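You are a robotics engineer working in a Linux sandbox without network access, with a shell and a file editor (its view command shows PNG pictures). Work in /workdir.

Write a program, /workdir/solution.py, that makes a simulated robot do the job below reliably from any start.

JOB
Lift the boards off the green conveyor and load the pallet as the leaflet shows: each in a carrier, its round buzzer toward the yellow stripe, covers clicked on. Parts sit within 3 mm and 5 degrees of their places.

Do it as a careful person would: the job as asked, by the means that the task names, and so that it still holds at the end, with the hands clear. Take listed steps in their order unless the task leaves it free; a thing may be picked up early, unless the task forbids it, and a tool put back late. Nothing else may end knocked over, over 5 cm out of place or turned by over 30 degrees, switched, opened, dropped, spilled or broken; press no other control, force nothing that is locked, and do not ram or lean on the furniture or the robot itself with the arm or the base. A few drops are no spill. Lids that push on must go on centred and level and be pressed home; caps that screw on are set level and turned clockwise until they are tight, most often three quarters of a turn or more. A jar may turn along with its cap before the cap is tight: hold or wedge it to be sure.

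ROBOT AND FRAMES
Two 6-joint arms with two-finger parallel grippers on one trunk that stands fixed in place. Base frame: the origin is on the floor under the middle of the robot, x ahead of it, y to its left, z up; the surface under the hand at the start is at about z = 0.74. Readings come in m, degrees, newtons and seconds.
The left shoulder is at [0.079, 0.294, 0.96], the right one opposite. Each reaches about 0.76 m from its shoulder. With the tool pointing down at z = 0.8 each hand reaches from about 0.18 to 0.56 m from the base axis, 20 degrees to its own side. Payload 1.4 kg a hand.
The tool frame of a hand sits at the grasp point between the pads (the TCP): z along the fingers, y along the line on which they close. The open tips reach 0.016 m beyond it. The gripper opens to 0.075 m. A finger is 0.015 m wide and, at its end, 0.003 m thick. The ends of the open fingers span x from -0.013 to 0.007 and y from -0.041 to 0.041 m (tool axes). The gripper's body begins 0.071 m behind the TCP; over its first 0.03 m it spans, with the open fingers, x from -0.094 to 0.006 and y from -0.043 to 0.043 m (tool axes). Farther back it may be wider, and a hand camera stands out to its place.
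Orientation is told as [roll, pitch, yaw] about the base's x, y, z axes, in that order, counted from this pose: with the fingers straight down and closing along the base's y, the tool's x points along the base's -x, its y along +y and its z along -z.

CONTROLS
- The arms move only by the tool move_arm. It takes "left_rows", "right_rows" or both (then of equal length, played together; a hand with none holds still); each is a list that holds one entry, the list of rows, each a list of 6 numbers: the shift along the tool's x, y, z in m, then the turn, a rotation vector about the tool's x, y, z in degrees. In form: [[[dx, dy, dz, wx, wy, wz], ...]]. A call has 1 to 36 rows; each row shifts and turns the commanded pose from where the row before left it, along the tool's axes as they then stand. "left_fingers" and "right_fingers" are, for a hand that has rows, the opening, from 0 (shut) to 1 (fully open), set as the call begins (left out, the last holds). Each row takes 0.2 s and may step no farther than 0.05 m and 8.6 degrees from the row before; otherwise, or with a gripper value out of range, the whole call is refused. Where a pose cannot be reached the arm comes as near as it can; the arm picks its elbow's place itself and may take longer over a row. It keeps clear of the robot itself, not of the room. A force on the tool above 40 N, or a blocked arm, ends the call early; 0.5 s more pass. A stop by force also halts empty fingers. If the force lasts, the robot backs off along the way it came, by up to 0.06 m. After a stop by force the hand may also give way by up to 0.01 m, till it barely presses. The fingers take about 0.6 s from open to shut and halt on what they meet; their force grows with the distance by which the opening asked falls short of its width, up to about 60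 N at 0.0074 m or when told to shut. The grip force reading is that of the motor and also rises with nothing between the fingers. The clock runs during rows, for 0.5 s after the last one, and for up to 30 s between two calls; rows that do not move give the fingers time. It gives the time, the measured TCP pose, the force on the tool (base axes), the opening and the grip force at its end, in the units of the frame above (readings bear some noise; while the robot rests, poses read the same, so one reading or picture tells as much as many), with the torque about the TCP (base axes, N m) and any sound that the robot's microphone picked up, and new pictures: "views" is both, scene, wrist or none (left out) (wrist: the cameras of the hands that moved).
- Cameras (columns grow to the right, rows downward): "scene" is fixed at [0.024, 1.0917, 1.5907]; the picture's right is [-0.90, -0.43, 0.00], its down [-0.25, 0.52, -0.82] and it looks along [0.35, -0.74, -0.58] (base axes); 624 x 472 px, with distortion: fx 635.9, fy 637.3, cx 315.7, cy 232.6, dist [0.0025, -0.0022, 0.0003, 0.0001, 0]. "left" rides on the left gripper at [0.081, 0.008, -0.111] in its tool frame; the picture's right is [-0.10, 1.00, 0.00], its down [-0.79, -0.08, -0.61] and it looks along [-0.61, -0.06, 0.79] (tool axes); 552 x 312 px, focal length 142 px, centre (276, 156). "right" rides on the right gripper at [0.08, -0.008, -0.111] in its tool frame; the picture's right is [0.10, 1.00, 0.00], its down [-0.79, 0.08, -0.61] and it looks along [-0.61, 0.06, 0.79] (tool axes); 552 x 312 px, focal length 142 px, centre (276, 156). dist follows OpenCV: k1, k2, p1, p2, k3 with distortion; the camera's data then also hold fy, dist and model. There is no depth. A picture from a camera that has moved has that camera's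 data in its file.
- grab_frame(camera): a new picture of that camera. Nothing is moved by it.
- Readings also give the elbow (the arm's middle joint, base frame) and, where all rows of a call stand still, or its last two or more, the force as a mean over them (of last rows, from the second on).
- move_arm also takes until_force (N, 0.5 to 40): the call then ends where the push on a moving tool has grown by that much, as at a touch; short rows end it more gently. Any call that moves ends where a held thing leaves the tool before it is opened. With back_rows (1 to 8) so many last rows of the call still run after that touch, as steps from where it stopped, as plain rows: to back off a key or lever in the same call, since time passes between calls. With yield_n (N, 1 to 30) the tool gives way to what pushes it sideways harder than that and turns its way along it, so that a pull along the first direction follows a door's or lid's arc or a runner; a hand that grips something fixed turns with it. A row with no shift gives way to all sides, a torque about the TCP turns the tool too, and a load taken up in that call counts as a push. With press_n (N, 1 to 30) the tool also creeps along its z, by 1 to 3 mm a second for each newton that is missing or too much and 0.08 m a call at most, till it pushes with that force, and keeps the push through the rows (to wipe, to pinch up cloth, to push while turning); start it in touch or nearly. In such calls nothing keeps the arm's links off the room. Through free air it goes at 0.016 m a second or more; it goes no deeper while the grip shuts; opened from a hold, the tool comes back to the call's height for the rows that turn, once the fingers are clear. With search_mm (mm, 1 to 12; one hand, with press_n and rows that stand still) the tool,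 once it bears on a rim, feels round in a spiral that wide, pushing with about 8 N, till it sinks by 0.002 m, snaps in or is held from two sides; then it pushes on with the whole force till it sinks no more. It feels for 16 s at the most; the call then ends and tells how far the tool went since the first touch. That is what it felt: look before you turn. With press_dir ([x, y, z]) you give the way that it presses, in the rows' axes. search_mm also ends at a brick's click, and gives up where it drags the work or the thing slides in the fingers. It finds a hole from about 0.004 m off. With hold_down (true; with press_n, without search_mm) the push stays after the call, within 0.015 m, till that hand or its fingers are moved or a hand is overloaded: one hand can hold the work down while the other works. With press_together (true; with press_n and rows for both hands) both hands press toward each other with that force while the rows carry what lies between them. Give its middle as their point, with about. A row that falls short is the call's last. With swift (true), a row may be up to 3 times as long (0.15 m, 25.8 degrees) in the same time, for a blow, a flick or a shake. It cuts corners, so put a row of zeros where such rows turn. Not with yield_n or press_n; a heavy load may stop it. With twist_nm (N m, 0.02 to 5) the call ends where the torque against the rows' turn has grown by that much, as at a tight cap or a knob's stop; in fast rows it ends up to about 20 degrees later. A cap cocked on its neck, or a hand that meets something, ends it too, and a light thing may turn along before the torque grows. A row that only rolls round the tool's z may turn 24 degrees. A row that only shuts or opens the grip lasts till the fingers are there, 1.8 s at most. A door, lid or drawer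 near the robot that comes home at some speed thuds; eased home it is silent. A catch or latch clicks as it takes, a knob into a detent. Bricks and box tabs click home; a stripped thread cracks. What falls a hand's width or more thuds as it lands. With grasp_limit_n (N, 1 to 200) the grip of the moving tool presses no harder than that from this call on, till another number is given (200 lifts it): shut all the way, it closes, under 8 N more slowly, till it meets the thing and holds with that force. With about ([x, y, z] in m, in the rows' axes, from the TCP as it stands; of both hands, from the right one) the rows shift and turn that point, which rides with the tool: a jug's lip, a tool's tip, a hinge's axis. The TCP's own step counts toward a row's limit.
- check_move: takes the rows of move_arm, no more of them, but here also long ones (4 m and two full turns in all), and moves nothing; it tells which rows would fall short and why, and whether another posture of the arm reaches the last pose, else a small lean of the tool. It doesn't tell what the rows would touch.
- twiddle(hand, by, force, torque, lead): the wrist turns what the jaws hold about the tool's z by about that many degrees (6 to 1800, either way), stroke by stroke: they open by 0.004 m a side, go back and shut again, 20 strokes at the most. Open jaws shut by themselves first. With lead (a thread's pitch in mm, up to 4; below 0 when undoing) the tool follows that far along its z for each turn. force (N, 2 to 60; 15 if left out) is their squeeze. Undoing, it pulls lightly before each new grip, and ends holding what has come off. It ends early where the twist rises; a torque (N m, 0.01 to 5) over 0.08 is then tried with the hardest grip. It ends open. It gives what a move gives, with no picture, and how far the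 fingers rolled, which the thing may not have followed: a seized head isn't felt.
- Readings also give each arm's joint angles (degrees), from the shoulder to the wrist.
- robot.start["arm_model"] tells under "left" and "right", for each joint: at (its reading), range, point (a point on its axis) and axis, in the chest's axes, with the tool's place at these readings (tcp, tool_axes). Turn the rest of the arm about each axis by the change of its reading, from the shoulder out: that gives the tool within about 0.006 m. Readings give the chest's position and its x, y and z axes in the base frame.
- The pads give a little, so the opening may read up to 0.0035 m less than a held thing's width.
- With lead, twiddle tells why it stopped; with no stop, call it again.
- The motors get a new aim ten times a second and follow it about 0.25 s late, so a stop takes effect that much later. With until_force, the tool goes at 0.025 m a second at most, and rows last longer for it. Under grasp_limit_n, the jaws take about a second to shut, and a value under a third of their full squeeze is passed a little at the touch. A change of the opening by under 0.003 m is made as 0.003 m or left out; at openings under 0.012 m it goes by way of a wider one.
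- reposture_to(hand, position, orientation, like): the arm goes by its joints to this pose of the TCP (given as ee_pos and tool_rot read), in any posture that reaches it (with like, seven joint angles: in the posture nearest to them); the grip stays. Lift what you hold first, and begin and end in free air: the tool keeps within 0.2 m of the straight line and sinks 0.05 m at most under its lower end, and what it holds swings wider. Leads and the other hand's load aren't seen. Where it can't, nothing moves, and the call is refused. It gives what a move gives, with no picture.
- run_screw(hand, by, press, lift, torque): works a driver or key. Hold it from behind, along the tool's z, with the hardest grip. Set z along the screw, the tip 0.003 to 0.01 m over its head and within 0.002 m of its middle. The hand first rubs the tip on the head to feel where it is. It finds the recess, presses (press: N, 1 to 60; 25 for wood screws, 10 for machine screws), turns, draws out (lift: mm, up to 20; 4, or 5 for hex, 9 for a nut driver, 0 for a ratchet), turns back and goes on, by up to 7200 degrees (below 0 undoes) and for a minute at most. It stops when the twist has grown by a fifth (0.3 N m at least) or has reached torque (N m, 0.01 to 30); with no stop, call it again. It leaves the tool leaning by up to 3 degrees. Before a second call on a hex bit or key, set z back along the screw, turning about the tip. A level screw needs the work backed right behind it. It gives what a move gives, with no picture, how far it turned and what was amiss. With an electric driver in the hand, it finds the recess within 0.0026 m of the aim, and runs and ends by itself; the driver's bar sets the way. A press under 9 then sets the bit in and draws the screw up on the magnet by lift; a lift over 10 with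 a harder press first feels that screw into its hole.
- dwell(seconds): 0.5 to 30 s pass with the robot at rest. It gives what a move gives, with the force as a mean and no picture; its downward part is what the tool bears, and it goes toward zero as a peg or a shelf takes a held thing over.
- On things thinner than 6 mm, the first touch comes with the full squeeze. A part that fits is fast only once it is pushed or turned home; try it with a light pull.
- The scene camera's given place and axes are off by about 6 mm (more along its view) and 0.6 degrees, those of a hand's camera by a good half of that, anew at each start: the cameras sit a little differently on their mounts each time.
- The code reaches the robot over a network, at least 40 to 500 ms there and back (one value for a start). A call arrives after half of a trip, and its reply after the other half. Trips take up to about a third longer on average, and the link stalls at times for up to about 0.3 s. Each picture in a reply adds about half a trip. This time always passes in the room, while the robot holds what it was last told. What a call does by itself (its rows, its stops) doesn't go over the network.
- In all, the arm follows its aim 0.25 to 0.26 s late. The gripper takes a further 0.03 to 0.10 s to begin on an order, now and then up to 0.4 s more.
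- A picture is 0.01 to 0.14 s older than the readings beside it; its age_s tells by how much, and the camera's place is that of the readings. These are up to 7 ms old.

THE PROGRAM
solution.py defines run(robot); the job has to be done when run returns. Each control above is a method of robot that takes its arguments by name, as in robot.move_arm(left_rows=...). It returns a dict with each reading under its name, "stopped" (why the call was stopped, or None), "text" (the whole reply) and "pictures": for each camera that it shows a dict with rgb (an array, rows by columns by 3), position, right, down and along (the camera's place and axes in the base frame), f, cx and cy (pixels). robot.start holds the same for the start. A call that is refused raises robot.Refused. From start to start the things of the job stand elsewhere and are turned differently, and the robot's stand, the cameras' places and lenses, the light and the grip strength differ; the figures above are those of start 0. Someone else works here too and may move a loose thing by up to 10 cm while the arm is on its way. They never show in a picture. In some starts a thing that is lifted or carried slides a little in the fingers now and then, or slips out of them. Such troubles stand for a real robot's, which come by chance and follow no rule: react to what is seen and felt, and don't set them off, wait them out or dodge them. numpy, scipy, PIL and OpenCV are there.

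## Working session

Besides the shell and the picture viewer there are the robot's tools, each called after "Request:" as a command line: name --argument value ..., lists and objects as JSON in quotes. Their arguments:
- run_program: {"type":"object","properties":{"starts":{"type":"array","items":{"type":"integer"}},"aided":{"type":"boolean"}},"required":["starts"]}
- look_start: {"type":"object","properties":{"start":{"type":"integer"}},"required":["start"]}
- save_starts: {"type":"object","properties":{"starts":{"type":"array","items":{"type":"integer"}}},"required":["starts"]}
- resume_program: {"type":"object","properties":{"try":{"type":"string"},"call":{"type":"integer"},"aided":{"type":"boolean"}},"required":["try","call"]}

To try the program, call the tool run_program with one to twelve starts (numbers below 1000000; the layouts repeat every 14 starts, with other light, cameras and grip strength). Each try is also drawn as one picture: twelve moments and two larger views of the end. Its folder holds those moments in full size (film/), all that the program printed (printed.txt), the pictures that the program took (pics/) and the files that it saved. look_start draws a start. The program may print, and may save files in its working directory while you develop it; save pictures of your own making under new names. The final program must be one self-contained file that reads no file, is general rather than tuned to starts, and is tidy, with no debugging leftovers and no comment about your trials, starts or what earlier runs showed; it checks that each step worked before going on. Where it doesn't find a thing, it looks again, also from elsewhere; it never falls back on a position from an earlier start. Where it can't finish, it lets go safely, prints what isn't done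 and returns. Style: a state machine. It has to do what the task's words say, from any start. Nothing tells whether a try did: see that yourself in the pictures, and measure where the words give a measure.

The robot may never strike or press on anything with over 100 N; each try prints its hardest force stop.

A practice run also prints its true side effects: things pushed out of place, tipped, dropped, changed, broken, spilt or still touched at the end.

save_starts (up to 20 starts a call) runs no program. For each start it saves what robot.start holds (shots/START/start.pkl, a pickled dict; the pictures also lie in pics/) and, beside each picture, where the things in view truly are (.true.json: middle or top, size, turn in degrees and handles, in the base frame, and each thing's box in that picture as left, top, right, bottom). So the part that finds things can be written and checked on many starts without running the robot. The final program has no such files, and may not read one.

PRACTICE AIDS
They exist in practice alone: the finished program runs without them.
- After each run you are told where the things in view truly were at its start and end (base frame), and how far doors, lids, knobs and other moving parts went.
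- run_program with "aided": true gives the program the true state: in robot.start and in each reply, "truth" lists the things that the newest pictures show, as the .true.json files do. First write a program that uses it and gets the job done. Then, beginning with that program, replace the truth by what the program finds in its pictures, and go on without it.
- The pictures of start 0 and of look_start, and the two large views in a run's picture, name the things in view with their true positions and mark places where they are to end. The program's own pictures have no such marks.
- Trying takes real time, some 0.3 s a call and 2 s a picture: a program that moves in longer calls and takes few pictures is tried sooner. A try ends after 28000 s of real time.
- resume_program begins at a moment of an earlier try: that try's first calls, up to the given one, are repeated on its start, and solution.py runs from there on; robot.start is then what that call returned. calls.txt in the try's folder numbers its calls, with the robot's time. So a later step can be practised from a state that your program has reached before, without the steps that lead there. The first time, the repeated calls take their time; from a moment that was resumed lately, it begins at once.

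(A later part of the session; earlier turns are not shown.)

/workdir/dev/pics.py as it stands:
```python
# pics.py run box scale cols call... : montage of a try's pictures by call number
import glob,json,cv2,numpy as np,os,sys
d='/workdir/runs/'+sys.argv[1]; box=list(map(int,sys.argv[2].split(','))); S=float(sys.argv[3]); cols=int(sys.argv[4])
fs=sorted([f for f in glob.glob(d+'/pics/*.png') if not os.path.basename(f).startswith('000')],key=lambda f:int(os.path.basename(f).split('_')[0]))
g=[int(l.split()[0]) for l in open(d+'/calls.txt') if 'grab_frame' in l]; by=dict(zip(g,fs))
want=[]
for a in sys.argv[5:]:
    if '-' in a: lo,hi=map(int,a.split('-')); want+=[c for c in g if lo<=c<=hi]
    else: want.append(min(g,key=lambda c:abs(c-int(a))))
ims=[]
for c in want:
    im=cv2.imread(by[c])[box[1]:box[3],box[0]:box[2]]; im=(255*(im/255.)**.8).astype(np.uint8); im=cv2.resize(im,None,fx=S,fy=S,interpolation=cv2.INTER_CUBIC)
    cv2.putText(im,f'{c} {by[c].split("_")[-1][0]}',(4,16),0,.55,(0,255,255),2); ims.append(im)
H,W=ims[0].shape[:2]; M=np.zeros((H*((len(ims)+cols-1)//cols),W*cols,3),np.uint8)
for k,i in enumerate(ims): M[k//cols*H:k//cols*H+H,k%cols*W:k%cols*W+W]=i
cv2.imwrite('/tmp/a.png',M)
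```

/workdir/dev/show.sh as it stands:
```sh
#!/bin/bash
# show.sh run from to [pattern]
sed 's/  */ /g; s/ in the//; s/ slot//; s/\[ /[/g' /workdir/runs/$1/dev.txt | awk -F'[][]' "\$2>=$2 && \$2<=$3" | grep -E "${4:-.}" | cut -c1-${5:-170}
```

View /tmp/a.png

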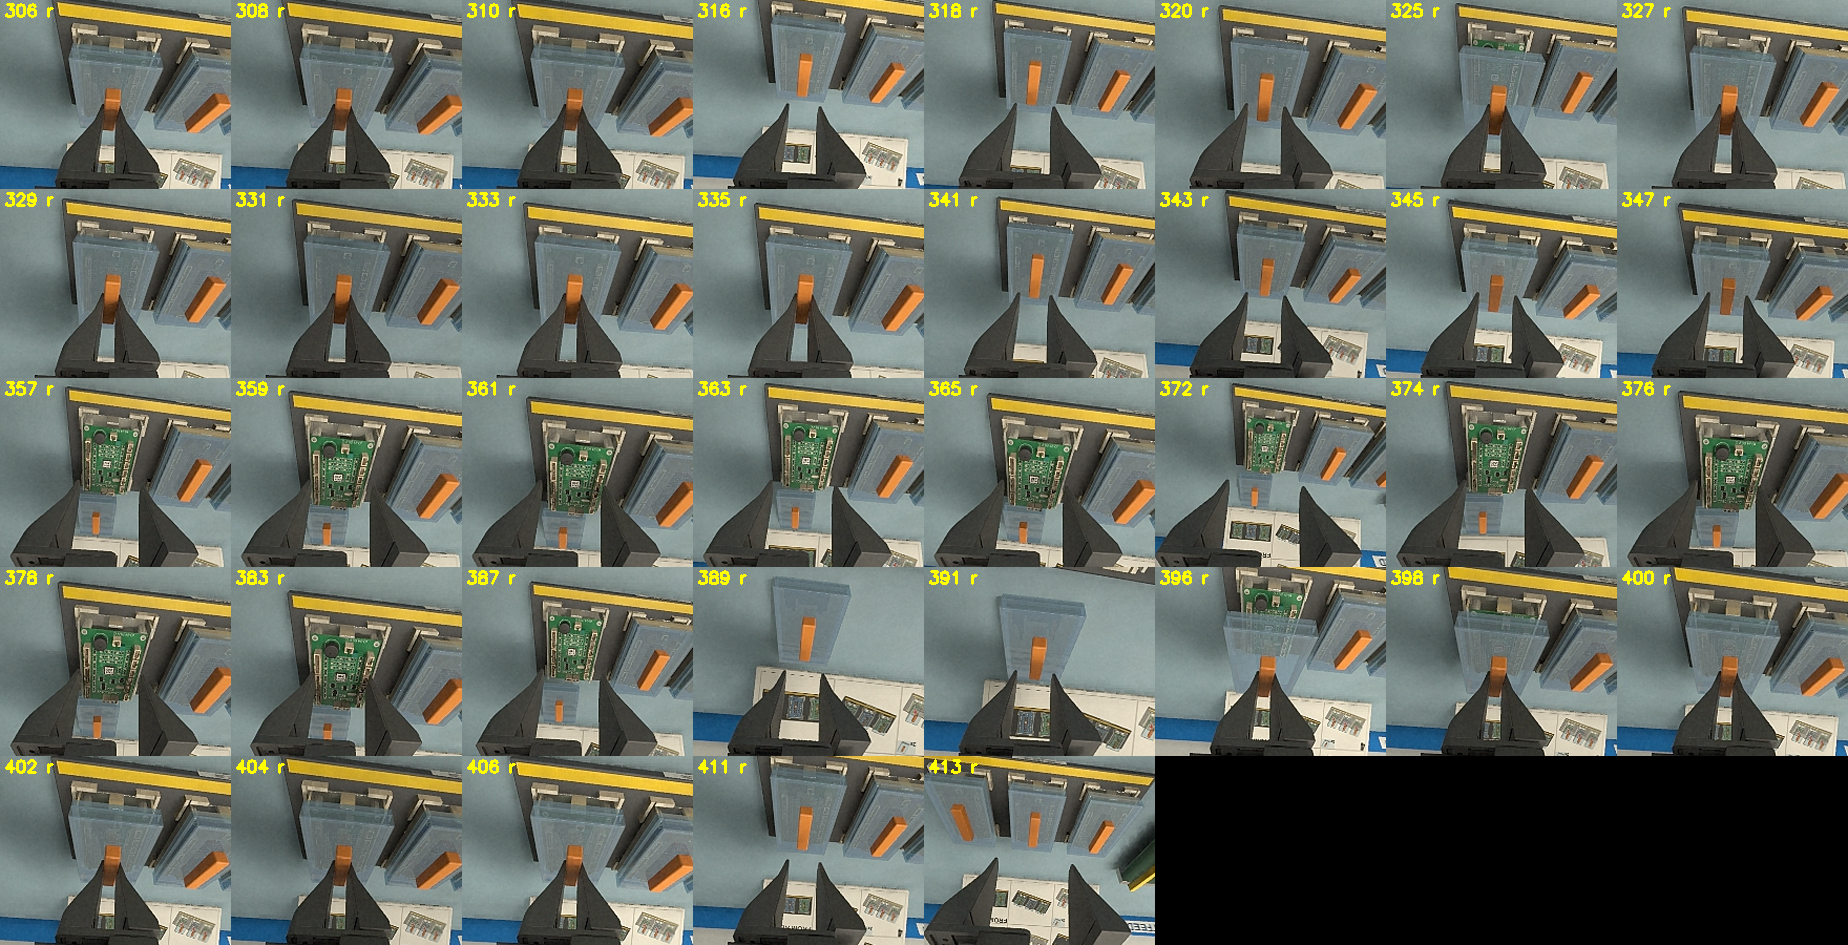

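Request:
run_program --starts '[210,202,51,52,53,54,55,56,57,58,59,60]' --aided true

```text
start 210: the program ran to its end; ended at 460 s after 269 calls; force stops 0; side effects: none; picture: runs/039_start210/film.png
truly, at the start (base frame, m): board pallet middle [0.449, -0.02, 0.751], turned -91.0 degrees; aluminium board carrier middle [0.562, -0.252, 0.753], turned -84.0 degrees; aluminium board carrier middle [0.431, -0.288, 0.753], turned -82.0 degrees; aluminium board carrier middle [0.392, -0.46, 0.753], turned -100.0 degrees; green controller board middle [0.512, 0.374, 0.805], turned -87.0 degrees; blue controller board middle [0.519, 0.475, 0.805], turned -100.0 degrees; green controller board middle [0.513, 0.293, 0.805], turned -88.0 degrees; transit cover middle [0.594, 0.119, 0.758], turned -98.0 degrees; transit cover middle [0.599, 0.001, 0.758], turned -98.0 degrees; transit cover middle [0.595, -0.144, 0.758], turned -90.0 degrees
truly, at the end (base frame, m): board pallet middle [0.449, -0.02, 0.751], turned -91.0 degrees; aluminium board carrier middle [0.456, 0.084, 0.766], turned -92.0 degrees; aluminium board carrier middle [0.452, -0.021, 0.766], turned -92.0 degrees; aluminium board carrier middle [0.449, -0.124, 0.766], turned -92.0 degrees; green controller board middle [0.449, -0.125, 0.781], turned -91.0 degrees; blue controller board middle [0.452, -0.022, 0.781], turned -92.0 degrees; green controller board middle [0.457, 0.083, 0.781], turned -92.0 degrees; transit cover middle [0.456, 0.084, 0.79], turned -92.0 degrees; transit cover middle [0.452, -0.021, 0.79], turned -92.0 degrees; transit cover middle [0.449, -0.124, 0.79], turned -91.0 degrees
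The green board for the left slot doesn't sit right; taking it again.

start 202: the program ran to its end; ended at 483 s after 293 calls; force stops 0; side effects: none; picture: runs/039_start202/film.png
truly, at the start (base frame, m): board pallet middle [0.434, 0.032, 0.751], turned -100.0 degrees; aluminium board carrier middle [0.591, -0.227, 0.753], turned -60.0 degrees; aluminium board carrier middle [0.429, -0.233, 0.753], turned -89.0 degrees; aluminium board carrier middle [0.428, -0.343, 0.753], turned -126.0 degrees; green controller board middle [0.51, 0.369, 0.805], turned -81.0 degrees; blue controller board middle [0.512, 0.489, 0.805], turned -96.0 degrees; green controller board middle [0.522, 0.284, 0.805], turned -91.0 degrees; transit cover middle [0.601, 0.092, 0.758], turned -81.0 degrees; transit cover middle [0.608, -0.006, 0.758], turned -89.0 degrees; transit cover middle [0.611, -0.106, 0.758], turned -89.0 degrees
truly, at the end (base frame, m): board pallet middle [0.434, 0.032, 0.751], turned -100.0 degrees; aluminium board carrier middle [0.421, -0.071, 0.766], turned -100.0 degrees; aluminium board carrier middle [0.456, 0.133, 0.766], turned -100.0 degrees; aluminium board carrier middle [0.438, 0.032, 0.766], turned -100.0 degrees; green controller board middle [0.42, -0.072, 0.781], turned -100.0 degrees; blue controller board middle [0.438, 0.031, 0.781], turned -100.0 degrees; green controller board middle [0.457, 0.132, 0.781], turned -100.0 degrees; transit cover middle [0.456, 0.133, 0.79], turned -100.0 degrees; transit cover middle [0.438, 0.032, 0.79], turned -99.0 degrees; transit cover middle [0.421, -0.071, 0.79], turned -100.0 degrees
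The green board for the left slot doesn't sit right; taking it again.

start 51: the program ran to its end; ended at 556 s after 301 calls; force stops 0; side effects: none; picture: runs/039_start51/film.png
truly, at the start (base frame, m): board pallet middle [0.429, 0.019, 0.751], turned -78.0 degrees; aluminium board carrier middle [0.591, -0.249, 0.753], turned -94.0 degrees; aluminium board carrier middle [0.457, -0.223, 0.753], turned -100.0 degrees; aluminium board carrier middle [0.408, -0.391, 0.753], turned -64.0 degrees; green controller board middle [0.528, 0.363, 0.805], turned -86.0 degrees; blue controller board middle [0.515, 0.449, 0.805], turned -88.0 degrees; green controller board middle [0.508, 0.277, 0.805], turned -95.0 degrees; transit cover middle [0.61, 0.142, 0.758], turned -108.0 degrees; transit cover middle [0.638, -0.005, 0.758], turned -96.0 degrees; transit cover middle [0.6, -0.1, 0.758], turned -89.0 degrees
truly, at the end (base frame, m): board pallet middle [0.429, 0.019, 0.751], turned -78.0 degrees; aluminium board carrier middle [0.455, -0.082, 0.766], turned -78.0 degrees; aluminium board carrier middle [0.432, 0.02, 0.766], turned -78.0 degrees; aluminium board carrier middle [0.413, 0.122, 0.766], turned -78.0 degrees; green controller board middle [0.454, -0.083, 0.781], turned -78.0 degrees; blue controller board middle [0.431, 0.019, 0.781], turned -78.0 degrees; green controller board middle [0.414, 0.122, 0.781], turned -78.0 degrees; transit cover middle [0.413, 0.122, 0.79], turned -78.0 degrees; transit cover middle [0.432, 0.02, 0.79], turned -79.0 degrees; transit cover middle [0.455, -0.082, 0.79], turned -78.0 degrees
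The carrier for the left slot has slipped.
Looking for the carrier for the left slot.
The green board for the left slot doesn't sit right; taking it again.
The green board for the left slot doesn't sit right; taking it again.

start 52: the program ran to its end; ended at 470 s after 225 calls; force stops 0; side effects: none; picture: runs/039_start52/film.png
truly, at the start (base frame, m): board pallet middle [0.422, 0.036, 0.751], turned -80.0 degrees; aluminium board carrier middle [0.524, -0.238, 0.753], turned -122.0 degrees; aluminium board carrier middle [0.381, -0.244, 0.753], turned -72.0 degrees; aluminium board carrier middle [0.525, -0.352, 0.753], turned -78.0 degrees; green controller board middle [0.52, 0.37, 0.805], turned -84.0 degrees; blue controller board middle [0.525, 0.484, 0.805], turned -93.0 degrees; green controller board middle [0.52, 0.275, 0.805], turned -93.0 degrees; transit cover middle [0.589, 0.097, 0.758], turned -96.0 degrees; transit cover middle [0.608, -0.006, 0.758], turned -89.0 degrees; transit cover middle [0.609, -0.1, 0.758], turned -95.0 degrees
truly, at the end (base frame, m): board pallet middle [0.422, 0.036, 0.751], turned -80.0 degrees; aluminium board carrier middle [0.408, 0.14, 0.766], turned -80.0 degrees; aluminium board carrier middle [0.427, 0.038, 0.766], turned -80.0 degrees; aluminium board carrier middle [0.518, -0.355, 0.753], turned -77.0 degrees; green controller board middle [0.408, 0.14, 0.781], turned -80.0 degrees; blue controller board middle [0.427, 0.037, 0.781], turned -80.0 degrees; green controller board middle [0.52, 0.275, 0.805], turned -93.0 degrees; transit cover middle [0.408, 0.14, 0.79], turned -80.0 degrees; transit cover middle [0.427, 0.038, 0.79], turned -80.0 degrees; transit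 cover middle [0.609, -0.1, 0.758], turned -95.0 degrees
The carrier for the right slot has slipped.
Looking for the carrier for the right slot.
Looking for the carrier for the right slot.
Looking for the carrier for the right slot.
Looking for the carrier for the right slot.
Looking for the carrier for the right slot.
Looking for the carrier for the right slot.
Looking for the carrier for the right slot.
Not done: the carrier for the right slot.
Not done: the green board for the right slot.
Not done: the cover for the right slot.

start 53: the program ran to its end; ended at 557 s after 298 calls; force stops 0; side effects: none; picture: runs/039_start53/film.png
truly, at the start (base frame, m): board pallet middle [0.429, 0.033, 0.751], turned -95.0 degrees; aluminium board carrier middle [0.408, -0.236, 0.753], turned -126.0 degrees; aluminium board carrier middle [0.581, -0.288, 0.753], turned -59.0 degrees; aluminium board carrier middle [0.426, -0.491, 0.753], turned -77.0 degrees; green controller board middle [0.529, 0.367, 0.805], turned -89.0 degrees; blue controller board middle [0.52, 0.496, 0.805], turned -103.0 degrees; green controller board middle [0.52, 0.275, 0.805], turned -93.0 degrees; transit cover middle [0.604, 0.131, 0.758], turned -90.0 degrees; transit cover middle [0.613, -0.018, 0.758], turned -84.0 degrees; transit cover middle [0.591, -0.119, 0.758], turned -96.0 degrees
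truly, at the end (base frame, m): board pallet middle [0.429, 0.033, 0.751], turned -95.0 degrees; aluminium board carrier middle [0.442, 0.136, 0.766], turned -95.0 degrees; aluminium board carrier middle [0.432, 0.033, 0.766], turned -95.0 degrees; aluminium board carrier middle [0.423, -0.07, 0.766], turned -95.0 degrees; green controller board middle [0.423, -0.071, 0.781], turned -95.0 degrees; blue controller board middle [0.433, 0.033, 0.781], turned -95.0 degrees; green controller board middle [0.443, 0.135, 0.781], turned -95.0 degrees; transit cover middle [0.442, 0.136, 0.79], turned -95.0 degrees; transit cover middle [0.432, 0.033, 0.79], turned -94.0 degrees; transit cover middle [0.423, -0.07, 0.79], turned -95.0 degrees
The green board for the left slot doesn't sit right; taking it again.

start 54: the program ran to its end; ended at 570 s after 296 calls; force stops 0; side effects: none; picture: runs/039_start54/film.png
truly, at the start (base frame, m): board pallet middle [0.431, -0.02, 0.751], turned -99.0 degrees; aluminium board carrier middle [0.603, -0.227, 0.753], turned -89.0 degrees; aluminium board carrier middle [0.421, -0.3, 0.753], turned -69.0 degrees; aluminium board carrier middle [0.593, -0.372, 0.753], turned -100.0 degrees; green controller board middle [0.53, 0.369, 0.805], turned -82.0 degrees; blue controller board middle [0.52, 0.465, 0.805], turned -97.0 degrees; green controller board middle [0.508, 0.28, 0.805], turned -91.0 degrees; transit cover middle [0.598, 0.113, 0.758], turned -96.0 degrees; transit cover middle [0.61, -0.017, 0.758], turned -89.0 degrees; transit cover middle [0.597, -0.12, 0.758], turned -89.0 degrees
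truly, at the end (base frame, m): board pallet middle [0.431, -0.02, 0.751], turned -99.0 degrees; aluminium board carrier middle [0.451, 0.083, 0.766], turned -99.0 degrees; aluminium board carrier middle [0.436, -0.02, 0.766], turned -99.0 degrees; aluminium board carrier middle [0.42, -0.122, 0.766], turned -99.0 degrees; green controller board middle [0.421, -0.122, 0.781], turned -98.0 degrees; blue controller board middle [0.435, -0.021, 0.781], turned -99.0 degrees; green controller board middle [0.45, 0.083, 0.781], turned -99.0 degrees; transit cover middle [0.451, 0.083, 0.79], turned -99.0 degrees; transit cover middle [0.436, -0.02, 0.79], turned -98.0 degrees; transit cover middle [0.42, -0.122, 0.79], turned -99.0 degrees
The green board for the right slot doesn't sit right; taking it again.
The green board for the left slot doesn't sit right; taking it again.

start 55: the program ran to its end; ended at 443 s after 273 calls; force stops 0; side effects: none; picture: runs/039_start55/film.png
truly, at the start (base frame, m): board pallet middle [0.411, 0.021, 0.751], turned -106.0 degrees; aluminium board carrier middle [0.58, -0.237, 0.753], turned -109.0 degrees; aluminium board carrier middle [0.4, -0.284, 0.753], turned -122.0 degrees; aluminium board carrier middle [0.467, -0.445, 0.753], turned -55.0 degrees; green controller board middle [0.512, 0.369, 0.805], turned -81.0 degrees; blue controller board middle [0.529, 0.496, 0.805], turned -97.0 degrees; green controller board middle [0.52, 0.275, 0.805], turned -93.0 degrees; transit cover middle [0.608, 0.154, 0.758], turned -93.0 degrees; transit cover middle [0.595, 0.038, 0.758], turned -83.0 degrees; transit cover middle [0.603, -0.076, 0.758], turned -97.0 degrees
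truly, at the end (base frame, m): board pallet middle [0.411, 0.021, 0.751], turned -106.0 degrees; aluminium board carrier middle [0.415, 0.02, 0.766], turned -106.0 degrees; aluminium board carrier middle [0.443, 0.119, 0.766], turned -106.0 degrees; aluminium board carrier middle [0.386, -0.08, 0.766], turned -106.0 degrees; green controller board middle [0.385, -0.081, 0.781], turned -106.0 degrees; blue controller board middle [0.415, 0.02, 0.781], turned -106.0 degrees; green controller board middle [0.444, 0.119, 0.781], turned -105.0 degrees; transit cover middle [0.443, 0.119, 0.79], turned -106.0 degrees; transit cover middle [0.415, 0.02, 0.79], turned -106.0 degrees; transit cover middle [0.386, -0.08, 0.79], turned -106.0 degrees

start 56: the program ran to its end; ended at 464 s after 288 calls; force stops 0; side effects: none; picture: runs/039_start56/film.png
truly, at the start (base frame, m): board pallet middle [0.449, -0.02, 0.751], turned -91.0 degrees; aluminium board carrier middle [0.562, -0.252, 0.753], turned -84.0 degrees; aluminium board carrier middle [0.431, -0.288, 0.753], turned -82.0 degrees; aluminium board carrier middle [0.392, -0.46, 0.753], turned -100.0 degrees; green controller board middle [0.512, 0.374, 0.805], turned -87.0 degrees; blue controller board middle [0.519, 0.475, 0.805], turned -100.0 degrees; green controller board middle [0.513, 0.293, 0.805], turned -88.0 degrees; transit cover middle [0.594, 0.119, 0.758], turned -98.0 degrees; transit cover middle [0.599, 0.001, 0.758], turned -98.0 degrees; transit cover middle [0.595, -0.144, 0.758], turned -90.0 degrees
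truly, at the end (base frame, m): board pallet middle [0.448, -0.02, 0.751], turned -92.0 degrees; aluminium board carrier middle [0.455, 0.083, 0.766], turned -92.0 degrees; aluminium board carrier middle [0.453, -0.02, 0.766], turned -91.0 degrees; aluminium board carrier middle [0.451, -0.125, 0.766], turned -92.0 degrees; green controller board middle [0.452, -0.126, 0.781], turned -92.0 degrees; blue controller board middle [0.453, -0.02, 0.781], turned -92.0 degrees; green controller board middle [0.454, 0.082, 0.781], turned -92.0 degrees; transit cover middle [0.455, 0.083, 0.79], turned -92.0 degrees; transit cover middle [0.453, -0.02, 0.79], turned -91.0 degrees; transit cover middle [0.451, -0.125, 0.79], turned -92.0 degrees
The green board for the right slot doesn't sit right; taking it again.
The green board for the right slot doesn't sit right; taking it again.

start 57: the program ran to its end; ended at 555 s after 305 calls; force stops 0; side effects: none; picture: runs/039_start57/film.png
truly, at the start (base frame, m): board pallet middle [0.407, -0.01, 0.751], turned -105.0 degrees; aluminium board carrier middle [0.51, -0.251, 0.753], turned -93.0 degrees; aluminium board carrier middle [0.566, -0.355, 0.753], turned -82.0 degrees; aluminium board carrier middle [0.413, -0.387, 0.753], turned -63.0 degrees; green controller board middle [0.508, 0.367, 0.805], turned -83.0 degrees; blue controller board middle [0.519, 0.47, 0.805], turned -90.0 degrees; green controller board middle [0.513, 0.26, 0.805], turned -93.0 degrees; transit cover middle [0.6, 0.128, 0.758], turned -83.0 degrees; transit cover middle [0.604, 0.02, 0.758], turned -94.0 degrees; transit cover middle [0.602, -0.13, 0.758], turned -111.0 degrees
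truly, at the end (base frame, m): board pallet middle [0.407, -0.01, 0.751], turned -105.0 degrees; aluminium board carrier middle [0.437, 0.089, 0.766], turned -105.0 degrees; aluminium board carrier middle [0.384, -0.112, 0.766], turned -105.0 degrees; aluminium board carrier middle [0.411, -0.011, 0.766], turned -105.0 degrees; green controller board middle [0.385, -0.113, 0.781], turned -105.0 degrees; blue controller board middle [0.411, -0.011, 0.781], turned -105.0 degrees; green controller board middle [0.436, 0.088, 0.781], turned -105.0 degrees; transit cover middle [0.437, 0.089, 0.79], turned -105.0 degrees; transit cover middle [0.411, -0.011, 0.79], turned -105.0 degrees; transit cover middle [0.384, -0.112, 0.79], turned -105.0 degrees
The green board for the left slot doesn't sit right; taking it again.

start 58: the program ran to its end; ended at 567 s after 335 calls; force stops 0; side effects: none; picture: runs/039_start58/film.png
truly, at the start (base frame, m): board pallet middle [0.417, 0.015, 0.751], turned -102.0 degrees; aluminium board carrier middle [0.531, -0.24, 0.753], turned -105.0 degrees; aluminium board carrier middle [0.485, -0.348, 0.753], turned -81.0 degrees; aluminium board carrier middle [0.628, -0.458, 0.753], turned -59.0 degrees; green controller board middle [0.521, 0.363, 0.805], turned -79.0 degrees; blue controller board middle [0.521, 0.496, 0.805], turned -96.0 degrees; green controller board middle [0.52, 0.275, 0.805], turned -93.0 degrees; transit cover middle [0.61, 0.107, 0.758], turned -112.0 degrees; transit cover middle [0.643, -0.017, 0.758], turned -86.0 degrees; transit cover middle [0.646, -0.122, 0.758], turned -101.0 degrees
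truly, at the end (base frame, m): board pallet middle [0.417, 0.015, 0.751], turned -102.0 degrees; aluminium board carrier middle [0.444, 0.115, 0.766], turned -103.0 degrees; aluminium board carrier middle [0.422, 0.014, 0.766], turned -102.0 degrees; aluminium board carrier middle [0.398, -0.088, 0.766], turned -102.0 degrees; green controller board middle [0.399, -0.089, 0.781], turned -102.0 degrees; blue controller board middle [0.422, 0.013, 0.781], turned -102.0 degrees; green controller board middle [0.443, 0.114, 0.781], turned -103.0 degrees; transit cover middle [0.444, 0.115, 0.79], turned -103.0 degrees; transit cover middle [0.422, 0.014, 0.79], turned -102.0 degrees; transit cover middle [0.398, -0.088, 0.79], turned -102.0 degrees
Looking for the cover for the middle slot.
Setting the cover for the middle slot down, to take it anew.
Setting the cover for the right slot down, to take it anew.

start 59: the program ran to its end; ended at 497 s after 274 calls; force stops 0; side effects: none; picture: runs/039_start59/film.png
truly, at the start (base frame, m): board pallet middle [0.408, 0.0, 0.751], turned -85.0 degrees; aluminium board carrier middle [0.461, -0.255, 0.753], turned -88.0 degrees; aluminium board carrier middle [0.529, -0.347, 0.753], turned -82.0 degrees; aluminium board carrier middle [0.387, -0.392, 0.753], turned -57.0 degrees; green controller board middle [0.523, 0.368, 0.805], turned -85.0 degrees; blue controller board middle [0.522, 0.512, 0.805], turned -97.0 degrees; green controller board middle [0.534, 0.274, 0.805], turned -93.0 degrees; transit cover middle [0.596, 0.157, 0.758], turned -96.0 degrees; transit cover middle [0.612, 0.016, 0.758], turned -66.0 degrees; transit cover middle [0.584, -0.118, 0.758], turned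 -105.0 degrees
truly, at the end (base frame, m): board pallet middle [0.408, 0.0, 0.751], turned -85.0 degrees; aluminium board carrier middle [0.413, 0.001, 0.766], turned -85.0 degrees; aluminium board carrier middle [0.42, -0.102, 0.766], turned -85.0 degrees; aluminium board carrier middle [0.403, 0.104, 0.766], turned -85.0 degrees; green controller board middle [0.42, -0.103, 0.781], turned -85.0 degrees; blue controller board middle [0.414, 0.001, 0.781], turned -85.0 degrees; green controller board middle [0.403, 0.103, 0.781], turned -85.0 degrees; transit cover middle [0.403, 0.104, 0.79], turned -85.0 degrees; transit cover middle [0.413, 0.001, 0.79], turned -85.0 degrees; transit cover middle [0.42, -0.102, 0.79], turned -85.0 degrees
The carrier for the middle slot has slipped.
Looking for the carrier for the middle slot.
The carrier for the left slot has slipped.
Looking for the carrier for the left slot.
The carrier for the left slot has slipped.
Looking for the carrier for the left slot.

start 60: the program ran to its end; ended at 604 s after 323 calls; force stops 0; side effects: none; picture: runs/039_start60/film.png
truly, at the start (base frame, m): board pallet middle [0.413, -0.017, 0.751], turned -93.0 degrees; aluminium board carrier middle [0.535, -0.24, 0.753], turned -94.0 degrees; aluminium board carrier middle [0.541, -0.344, 0.753], turned -91.0 degrees; aluminium board carrier middle [0.433, -0.464, 0.753], turned -94.0 degrees; green controller board middle [0.521, 0.369, 0.805], turned -80.0 degrees; blue controller board middle [0.517, 0.493, 0.805], turned -105.0 degrees; green controller board middle [0.511, 0.28, 0.805], turned -91.0 degrees; transit cover middle [0.59, 0.092, 0.758], turned -80.0 degrees; transit cover middle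 [0.6, -0.013, 0.758], turned -92.0 degrees; transit cover middle [0.568, -0.113, 0.758], turned -83.0 degrees
truly, at the end (base frame, m): board pallet middle [0.413, -0.017, 0.751], turned -93.0 degrees; aluminium board carrier middle [0.418, -0.017, 0.766], turned -93.0 degrees; aluminium board carrier middle [0.422, 0.086, 0.766], turned -93.0 degrees; aluminium board carrier middle [0.41, -0.122, 0.766], turned -93.0 degrees; green controller board middle [0.411, -0.121, 0.781], turned -93.0 degrees; blue controller board middle [0.417, -0.018, 0.781], turned -93.0 degrees; green controller board middle [0.423, 0.085, 0.781], turned -93.0 degrees; transit cover middle [0.422, 0.086, 0.79], turned -93.0 degrees; transit cover middle [0.418, -0.017, 0.79], turned -94.0 degrees; transit cover middle [0.41, -0.122, 0.79], turned -93.0 degrees
The carrier for the right slot has slipped.
Looking for the carrier for the right slot.
The carrier for the right slot has slipped.
Looking for the carrier for the right slot.
The cover for the left slot has slipped.
Looking for the cover for the left slot.
```

```bash
cd /workdir; grep -n "RECOVER" runs/039_start52/dev.txt; bash dev/show.sh 039_start52 60 130 | grep -v judge | cut -c1-170 | head -110
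```

```text
143:[76] RECOVER carrier for the right slot
[60] to -2.5 [0.75 0. 2.64 -0.13 -0.37 -0.24] [0.42 1.01 0.8 -1.39 0.61 -0.29]
[61] pallet 0.81 [0.02 0.14 -0.05 -0.03 -0.07 0.07]
[61] held 0.54 [-0.62 -0.22 -0.88 -0.11 0.36 -0.07]
[61] miss [0.27 0.19 0.69 -0.19 -0.26 -0.48] [0.1 -1.6 2.8] ([0.406, 0.139, 0.766], 10.0, 1, [0.753, 0.78])
[61] RELEASE carrier for the left
[63] CHECK carrier for the left
[64] pallet 0.84 [1.12 -0.37 1.29 0.12 0.03 -0.08]
[64] CHECKED carrier for the left [0.77 0.59 0.16 -0.24 -0.4 0.03] 1.41 [] ([0.407, 0.14, 0.766], 10.0, 0, [0.753, 0.779])
[64] CHOOSE carrier for the left
[64] FIND carrier for the right
[66] colour {'carrier': 0.9507334783972236}
[66] colour {'carrier': 0.9502571487424136}
[66] APPROACH carrier for the right
[66] plan right -6 76 [520.18 -354.63 739.52 -0.04 0.13 12.38] ([0.525, -0.352, 0.753], 12.0, 0, [0.74, 0.766])
[68] colour {'carrier': 0.7942193473203853}
[68] colour {'carrier': 0.7942193473203853}
[68] GRASP carrier for the right
[70] colour {'carrier': 0.7691888880486295}
[70] colour {'carrier': 0.7691888880486295}
[70] above [2. 0.44 22.53 -0.15 -0.35 -0.02]
[71] down [-1.26 -0.75 -3.05 -0.02 0.14 -0.05]
[72] down [1.58 0.48 2.32 -0.23 -0.36 0.23]
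[73] down [0.09 -1.48 2.24 -0.03 -0.16 -0.15]
[74] opening 0.0675
[74] CARRY carrier for the right
[75] reply STOP stopped in row 6 (right hand): the held thing left the tool; the commanded pose is now the measured one
[76] lifted 3
[76] RECOVER carrier for the right
[78] SEEK carrier for the right
[82] colour {'carrier': 0.6731011075105751}
[82] sought [490.15 -358.52 776.79 22.87 22.63 -72.61] [1.18] ([0.518, -0.355, 0.753], 13.0, 0, [0.74, 0.766])
[82] APPROACH carrier for the right
[82] plan right -6 76 [490.15 -358.52 776.79 22.87 22.63 -72.61] ([0.518, -0.355, 0.753], 13.0, 0, [0.74, 0.766])
[84] SEEK carrier for the right
[86] colour {'carrier': 0.6745719056498349}
[86] sought [481.95 -368.99 787.36 -62.61 13.6 81.76] [1.15] ([0.518, -0.355, 0.753], 13.0, 0, [0.74, 0.766])
[86] APPROACH carrier for the right
[86] plan right -6 76 [481.95 -368.99 787.36 -62.61 13.6 81.76] ([0.518, -0.355, 0.753], 13.0, 0, [0.74, 0.766])
[88] SEEK carrier for the right
[94] colour {'carrier': 0.691108158737757}
[94] sought [477.59 -359.53 784.98 36.42 20.38 -65.71] [1.06] ([0.518, -0.355, 0.753], 13.0, 0, [0.74, 0.766])
[94] APPROACH carrier for the right
[94] plan right -6 76 [477.59 -359.53 784.98 36.42 20.38 -65.71] ([0.518, -0.355, 0.753], 13.0, 0, [0.74, 0.766])
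[96] SEEK carrier for the right
[100] colour {'carrier': 0.7583317872919496}
[100] sought [477.09 -364.33 783.36 35.8 27.27 -67.31] [1.14] ([0.518, -0.355, 0.753], 13.0, 0, [0.74, 0.766])
[100] APPROACH carrier for the right
[100] plan right -6 76 [477.09 -364.33 783.36 35.8 27.27 -67.31] ([0.518, -0.355, 0.753], 13.0, 0, [0.74, 0.766])
[102] SEEK carrier for the right
[104] colour {'carrier': 0.6162674783602236}
[104] sought [473.32 -360.02 782.93 -31.84 -53.56 -71.81] [1.01] ([0.518, -0.355, 0.753], 13.0, 0, [0.74, 0.766])
[104] APPROACH carrier for the right
[104] SEEK carrier for the right
[106] colour {'carrier': 0.6872707611056894}
[106] sought [486.54 -355.73 783.7 45.09 3.8 -55.91] [1.14] ([0.518, -0.355, 0.753], 13.0, 0, [0.74, 0.766])
[106] APPROACH carrier for the right
[106] plan right -6 76 [486.54 -355.73 783.7 45.09 3.8 -55.91] ([0.518, -0.355, 0.753], 13.0, 0, [0.74, 0.766])
[108] SEEK carrier for the right
[112] colour {'carrier': 0.7962386161125011}
[112] sought [483.06 -362.51 780.17 47.47 17.22 -59.87] [1.23] ([0.518, -0.355, 0.753], 13.0, 0, [0.74, 0.766])
[112] APPROACH carrier for the right
[112] CHOOSE carrier for the right
[112] FIND blue board for the middle
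[116] colour {'green board': 0.18268266148628717, 'blue board': 0.824833638239683}
[116] APPROACH blue board for the middle
[116] plan left -20 83 [532.12 484.94 798.07 0.01 0.05 -5.45] ([0.525, 0.484, 0.805], -3.0, 0, [0.798, 0.811])
[118] colour {'green board': 0.20294543217534522, 'blue board': 0.6773823664038379}
[118] colour {'green board': 0.20294543217534522, 'blue board': 0.6773823664038379}
[118] bar 23 0
[118] GRASP blue board for the middle
[120] colour {'green board': 0.2152036089927491, 'blue board': 0.6646767930361202}
[120] colour {'green board': 0.2152036089927491, 'blue board': 0.6646767930361202}
[120] above [0.56 2.18 15.44 -0.09 -0.37 0.04]
[122] colour {'green board': 0.2124274388124275, 'blue board': 0.6383674409956106}
[122] colour {'green board': 0.2124274388124275, 'blue board': 0.6383674409956106}
[122] above [-1.35 0.57 7.89 -0.01 0.12 0.01]
[123] down [0.77 -0.58 0.71 0.07 0.03 -0.19]
[124] opening 0.0526
[124] CARRY blue board for the middle
[125] lifted -7
[127] pallet 0.18 [-3.31 -0.83 -0.4 0.08 0.04 0.27]
[127] carrier 0.82 [0.04 0.01 -0.02]
[127] held 0.7 [-0.75 0.16 0.56 -0.13 0.27 0.34]
[127] miss [6.55 2.4 70.88 0.29 0.85 2.6 ] [-2.8 2.9 -1. ] ([0.431, 0.041, 0.852], 13.0, 1, [0.845, 0.86])
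[127] SEAT blue board for the middle
[128] to 15.2 [-1.36 0.65 -1.99 0.34 0.06 -0. ] [0.16 1.17 0.29 -0.69 0.52 -0.66]
[129] pallet 0.86 [-0.3 -0.34 -0.2 0.05 -0.04 -0.09]
[129] carrier 0.67 [0.15 0.02 -0.07]
[129] held 0.67 [-0.86 0.13 0.73 -0.07 0.21 0.27]
[129] miss [-2.45 1.8 12.29 0.43 0.09 0.1 ] [0.8 0.1 -0.4] ([0.423, 0.039, 0.794], 11.0, 1, [0.787, 0.801])
[130] to 7.2 [1.86 -0.44 0.48 -0.01 -0.16 0.23] [-0.15 1.04 0.46 -0.87 -0.62 -0.74]
```

```bash
cd /workdir; python3 dev/pics.py 039_start52 0,0,552,312 1 3 80 82 84 86 90 92 94 104; bash dev/show.sh 039_start52 78 82 | awk '{print $1,$2,$3,$4,$5,$6,$7,$8,$9,$10}' | sort -k1,1 -k3,3nr | awk '{c[$1]++; if(c[$1]<6)print}'; cat dev/src/c_vision.py
```

```text
[78] SEEK carrier for the right    
[80] judge 0.57 0.31 [493.46 -343.77 775.57 -34.08 -13.81 103.76]
[80] judge 0.56 0.31 [493.55 -343.89 775.14 -34.08 -13.29 103.66]
[80] judge 0.54 0.29 [490.89 -342.59 782.18 -33.69 -12.3 103.59]
[80] judge 0.54 0.31 [493.59 -343.63 775.92 -34.44 -14.6 103.74]
[80] judge 0.54 0.31 [499.6 -342.18 775.65 -45.47 -29.25 102.68]
[82] judge 0.51 0.39 [501.87 -369.44 776.42 -13.13 -20.03 107.63]
[82] judge 0.51 0.67 [490.15 -358.52 776.79 24.34 -24.59 102.85]
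[82] judge 0.5 0.45 [483.53 -349.03 786.06 40.01 -46.63 102.56]
[82] judge 0.49 0.36 [493.44 -368.49 790.19 -11.25 -17.63 107.51]
[82] judge 0.49 0.66 [487.05 -359.77 775.58 26.91 -20.29 100.9
# ---------------------------------------------------------------- pictures

LUMA_CHROMA = np.array([[0.508, 0.998, 0.194], [-0.169, -0.331, 0.5], [0.5, -0.419, -0.081]], np.float32)
BLUR = 0.75
VEILED = 10000
WIDE, NARROW = (8, 6, 4, 3, 2, 2, 1.5, 1.5), (3, 2, 1.5, 1.5)


class View:
    """A picture, the camera's pose, and the gripper as it stands in that picture."""

    def __init__(self, picture, gains, camera, hand):
        self.rgb = (np.asarray(picture["rgb"])[..., :3] * gains).astype(np.float32)
        self.focal = picture["f"]
        self.centre = np.array([picture["cx"], picture["cy"]]) - 0.5
        self.size = np.array(self.rgb.shape[1::-1])
        self.camera = camera
        self.hand = hand

    def project(self, points):
        return points[..., :2] / np.maximum(points[..., 2:], MM) * self.focal + self.centre

    def inside(self, pixels):
        return ((pixels > 4) & (pixels < self.size - 5)).all(-1)

    def colours(self, pixels, blur=0):
        image = cv2.GaussianBlur(self.rgb, (0, 0), blur) if blur > 0.3 else self.rgb
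        return cv2.remap(image, pixels.astype(np.float32), None, cv2.INTER_CUBIC, borderMode=cv2.BORDER_REPLICATE)


def cast(view, items, pixels, ground="table"):
    """Render (shape, pose in the camera) items at the pixels.

    Gives 1 / depth, a number for the faces that each ray meets (0: none, from VEILED on: through
    clear plastic), and the colour.
    """
    rays = ((pixels.reshape(-1, 2) - view.centre) / view.focal).T.astype(np.float32)
    count = rays.shape[1]
    near, face = np.zeros(count, np.float32), np.zeros(count, np.int64)
    palette, veils, first = [np.array(PAINT[ground][:1], np.float32)], [], 1
    for shape, T in items:
        for planes, corners, colours, clear in shape.solids:
            corners = apply(T, corners)
            if corners[:, 2].min() > 2 * MM:
                flat = corners[:, :2] / corners[:, 2:]
                low, high = flat.min(0), flat.max(0)
                k = np.flatnonzero((rays[0] >= low[0]) & (rays[0] <= high[0]) & (rays[1] >= low[1]) & (rays[1] <= high[1]))
            else:
                k = np.arange(count)
            normals = planes[:, :3] @ T[:3, :3].T
            gaps = planes[:, 3] - normals @ T[:3, 3]
            front = np.flatnonzero(gaps > 0)
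            if not len(k) or not len(front):
                continue
            slopes = (-normals / gaps[:, None]).astype(np.float32)
            nearness = slopes[:, :2] @ rays[:, k] + slopes[:, 2:]
            entry = nearness[front].min(0)
            hit = entry > np.maximum(nearness[gaps <= 0].max(0), near[k])
            met = first + front[nearness[front][:, hit].argmin(0)]
            if clear:
                veils.append((k[hit], entry[hit], met))
            else:
                near[k[hit]], face[k[hit]] = entry[hit], met
            palette.append(colours)
            first += len(colours)
    colour = np.concatenate(palette)[face]
    for k, entry, met in veils:
        before = entry > near[k]
        face[k[before]] += met[before] * VEILED
        colour[k[before]] += 0.5 * (np.array(PAINT["clear"][0]) - colour[k[before]])
    grid = pixels.shape[:-1]
    return near.reshape(grid), face.reshape(grid), colour.reshape(*grid, 3)


def edge_points(view, items, target, most):
    """Visible points on the edges of the target item, their normals in the picture, and their stretch of edge."""
    shape, T = target
    ends = apply(T, shape.edges)
    spans = view.project(ends[:, 1]) - view.project(ends[:, 0])
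    lengths = np.linalg.norm(spans, axis=1)
    counts = np.where((ends[..., 2] > 0.01).all(1), np.minimum(lengths / 1.5 + 0.3, 300), 0).astype(int)
    edge = np.repeat(np.arange(len(counts)), counts)
    index = np.arange(len(edge)) - np.repeat(np.cumsum(counts) - counts, counts)
    points = shape.edges[edge, 0] + (shape.edges[edge, 1] - shape.edges[edge, 0]) * ((index + 0.5) / counts[edge])[:, None]
    seen = apply(T, points)
    k = np.flatnonzero(view.inside(view.project(seen)))
    if len(k):
        near, face, _ = cast(view, items, view.project(seen[k]))
        k = k[(near * (seen[k, 2] - 0.4 * MM) < 1) & ((face < VEILED) | shape.solids[0][3])]
    if len(k) > most:
        k = k[np.linspace(0, len(k) - 1, most).astype(int)]
    along = spans[edge[k]] / lengths[edge[k], None]
    return points[k], np.c_[-along[:, 1], along[:, 0]], edge[k] * 40 + index[k] // 10


def learn_colours(face, stretch, nominal, kernel, observed, trust):
    """The colours of the faces that best explain the observed profiles; the ground may vary along an edge."""
    keys = np.where(face > 0, face, -1 - stretch[:, None])
    _, first, label = np.unique(keys, return_index=True, return_inverse=True)
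    label = label.ravel()
    mixing = sparse.kron(sparse.identity(len(face)), kernel * (kernel > 0.004), format="csr") \
        @ sparse.csr_matrix((np.ones(len(label)), (np.arange(len(label)), label)))
    observed = observed.reshape(-1, 3)
    prior = nominal.reshape(-1, 3)[first]
    prior = prior * observed.mean(0) / (mixing @ prior).mean(0)
    system = splu((mixing.T @ mixing + trust * sparse.identity(len(first))).tocsc())
    return system.solve(mixing.T @ observed + trust * prior)[label].reshape(nominal.shape)


def edge_offsets(view, items, pixels, normals, stretch, reach, ground):
    """Slide the rendered colour profile across each edge point by up to `reach` pixels.

    Gives the best offset, its weight, and the weight that a perfect match would have.
    """
    pitch = 0.25 if reach <= 2 else 0.5
    soften = max(0, reach / 5 - 0.3)
    sigma = np.hypot(BLUR, soften)
    half, pad, slide = (int(round(x / pitch)) for x in (2 * sigma + 0.5, 2 * sigma, reach))

    def across(n):
        return pixels[:, None] + ((np.arange(-n, n) + 0.5) * pitch)[:, None] * normals[:, None]

    _, face, colour = cast(view, items, across(half + pad), ground)
    seen = view.colours(across(half + slide), soften)
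    kernel = np.exp(-0.5 * ((np.arange(2 * half)[:, None] + pad - np.arange(2 * (half + pad))) * pitch / sigma) ** 2)
    kernel /= kernel.sum(1, keepdims=True)
    if reach <= 3:
        every = int(0.5 / pitch)
        colour = learn_colours(face, stretch, colour, kernel[::every], seen[:, slide:slide + 2 * half:every],
                               0.3 if reach <= 2 else 3)
    space = LUMA_CHROMA * np.array([[1], [1], [1]] if reach <= 2 else [[1], [2], [2]], np.float32)
    colour, seen = colour @ space.T, seen @ space.T
    window = np.sqrt(np.hanning(2 * half + 2)[1:-1]).astype(np.float32)
    window /= window.sum()
    profile = kernel @ colour
    profile -= (window @ profile)[:, None]
    windows = np.lib.stride_tricks.sliding_window_view(seen, 2 * half, axis=1)
    cross = np.einsum("nsci,nic->ns", windows, (profile * window[:, None]).astype(np.float32))
    spread = np.maximum((windows ** 2 @ window - (windows @ window) ** 2).sum(2), 0)
    energy = (profile ** 2).sum(2) @ window + 1e-6
    gain = np.clip(cross / energy[:, None], *((0.75, 1.3) if reach <= 3 else (0.5, 1.6)))
    match = 2 * gain * cross / (spread + gain ** 2 * energy[:, None] + 12)
    offsets = np.arange(1 - slide, slide) * pitch
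    before, peak, after = match[:, :-2], match[:, 1:-1], match[:, 2:]
    score = np.where((peak >= before) & (peak > after), peak - 0.25 * (offsets / reach) ** 2, -1)
    best = np.arange(len(pixels)), score.argmax(1)
    before, peak, after = before[best], peak[best], after[best]
    found = offsets[best[1]] + 0.5 * pitch * (before - after) / np.minimum(before - 2 * peak + after, -1e-6)
    jump = ((colour[:, half + pad] - colour[:, half + pad - 1]) ** 2).sum(1)
    possible = jump / (jump + 625) * energy / (energy + 40)
    weight = possible * np.where(score[best] > 0, np.clip((peak - 0.4) / 0.5, 0, 1) ** 2, 0)
    return np.where(weight > 0, found, 0), weight, possible


def fit(view, shape, T, sigmas, others=(), reaches=WIDE, ground="table"):
    """Refine a shape's pose in the camera.

    Gives the pose, and the share of the expected edges that the picture shows there.
    """
    prior, stiffness = T, 1 / np.square(sigmas)
    for reach in reaches:
        items = [(shape, T), *others]
        points, normals, stretch = edge_points(view, items, items[0], 1000 if reach <= 2 else 500)
        if len(points) < 20:
            return T, 0.0
        pixels = view.project(apply(T, points))
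        offsets, weight, possible = edge_offsets(view, items, pixels, normals, stretch, reach, ground)
        aim = (pixels * normals).sum(1) + offsets
        for scale in (0.7, 0.5, 0.3, 0.3):
            seen = apply(T, points)
            miss = aim - (view.project(seen) * normals).sum(1)
            slope = normals * view.focal / seen[:, 2:]
            slope = np.c_[slope, -(slope * seen[:, :2]).sum(1) / seen[:, 2]] @ T[:3, :3]
            J = np.c_[slope, np.cross(points, slope)]
            w = weight / (1 + (miss / (scale * reach)) ** 2) ** 2
            T = moved(T, np.linalg.solve(J.T @ (J * w[:, None]) + np.diag(stiffness),
                                         J.T @ (w * miss) + step_to(T, prior) * stiffness))
    return T, float((weight * (np.abs(miss) < 0.5)).sum() / (possible.sum() + 5))


def tones(rgb):
    """Colour features that shade and glare change little."""
    r, g, b = np.moveaxis(np.log(np.maximum(rgb, 0) + 8), -1, 0)
    warmth, green = np.arcsinh(4 * (r - b + 0.14)), np.arcsinh(4 * (2 * g - r - b)) * 0.7
    return np.stack([warmth, green, 0.33 * (r + g + b)], -1).astype(np.float32)


def search(view, shape, centre, span, yaws, ground, most, lean=np.eye(3)):
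    """Likely poses of a shape within `span` of the pose `centre`, with their scores, best first.

    The picture is turned into a map and compared with the shape as rendered at each yaw.
    """
    cell, eye = 2.5 * MM, inverse(view.camera)
    size = np.abs(shape.corners).max(0)
    half = int(np.hypot(size[0], size[1]) / cell) + 5

    def grid(n):
        x, y = np.mgrid[-n:n + 1, -n:n + 1] * cell
        return np.stack([x, y, np.full_like(x, 0.6 * size[2])], -1)

    def slide(image, template):
        return cv2.matchTemplate(image, template, cv2.TM_CCORR)

    pixels = view.project(apply(eye, grid(half + int(span / cell)) + centre[:3, 3]))
    valid = (view.inside(pixels) & (cast(view, [view.hand], pixels)[1] == 0)).astype(np.float32)
    chart = tones(view.colours(pixels)) * valid[..., None]
    patch = view.project(apply(eye, grid(half) + centre[:3, 3]))
    scores = []
    for yaw in yaws:
        turn = euler(0, 0, yaw) @ lean
        mask = (np.abs(grid(half) @ turn)[..., :2] < size[:2] + 9 * MM).all(-1).astype(np.float32)
        model = cv2.GaussianBlur(cast(view, [(shape, eye @ pose(centre[:3, 3], turn))], patch, ground)[2], (0, 0), 1)
        model = tones(model) * mask[..., None]
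        count = slide(valid, mask) + 1e-3
        chart_sum = np.stack([slide(chart[..., i], mask) for i in range(3)])
        model_sum = np.stack([slide(valid, model[..., i]) for i in range(3)])
        shared = (chart_sum * model_sum).sum(0) / count
        total = slide((chart ** 2).sum(2), mask) + slide(valid, (model ** 2).sum(2)) - 2 * shared
        missing = (1.05 - count / mask.sum()) * model[mask > 0].var(0).sum() * mask.sum()
        scores.append(2 * (slide(chart, model) - shared) / (total + missing))
    scores = np.array(scores)
    found = []
    while len(found) < most and scores.max() > 0.2:
        k, i, j = np.unravel_index(scores.argmax(), scores.shape)
        place = centre[:3, 3] + np.array([i - scores.shape[1] // 2, j - scores.shape[2] // 2, 0]) * cell
        found.append((pose(place, euler(0, 0, yaws[k]) @ lean), float(scores.max())))
        scores[:, max(i - 22, 0):i + 23, max(j - 22, 0):j + 23] = 0
    return found


def likeness(view, target, others=(), ground="table"):
    """How well the colours on and closely around a fitted item agree with its model.

    1 is fully; 0 if it is hidden, or if the others alone explain the picture as well.
    """
    outline = view.project(apply(target[1], target[0].corners))
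    low, high = np.maximum(outline.min(0) - 6, 0), np.minimum(outline.max(0) + 6, view.size - 1)
    if (high - low < 12).any():
        return 0.0
    pixels = np.stack(np.meshgrid(np.arange(low[0], high[0]), np.arange(low[1], high[1])), -1)
    free = cast(view, [view.hand], pixels)[1] == 0
    own, whole, bare = (cast(view, items, pixels, ground) for items in ([target], [target, *others], others))
    shown = (own[1] > 0) & (own[1] == whole[1]) | (own[1] >= VEILED) & (whole[1] >= VEILED)
    if (shown & free).sum() < max(50, 0.55 * (own[1] > 0).sum()):
        return 0.0
    mask = (cv2.dilate(shown.astype(np.uint8), np.ones((7, 7))) > 0) & free
    seen = tones(view.colours(pixels, 1.2))[mask]

    def agreement(colours):
        model = tones(cv2.GaussianBlur(colours, (0, 0), 1.4))[mask]
        bias = ((seen - model).mean(0) ** 2) @ [1, 1, 0.3]
        shared = ((model - model.mean(0)) * (seen - seen.mean(0))).sum(1).mean()
        return float(2 * shared / (model.var(0).sum() + seen.var(0).sum() + bias))

    like = agreement(whole[2])
    return like if like > agreement(bare[2]) + 0.08 else 0.0
```

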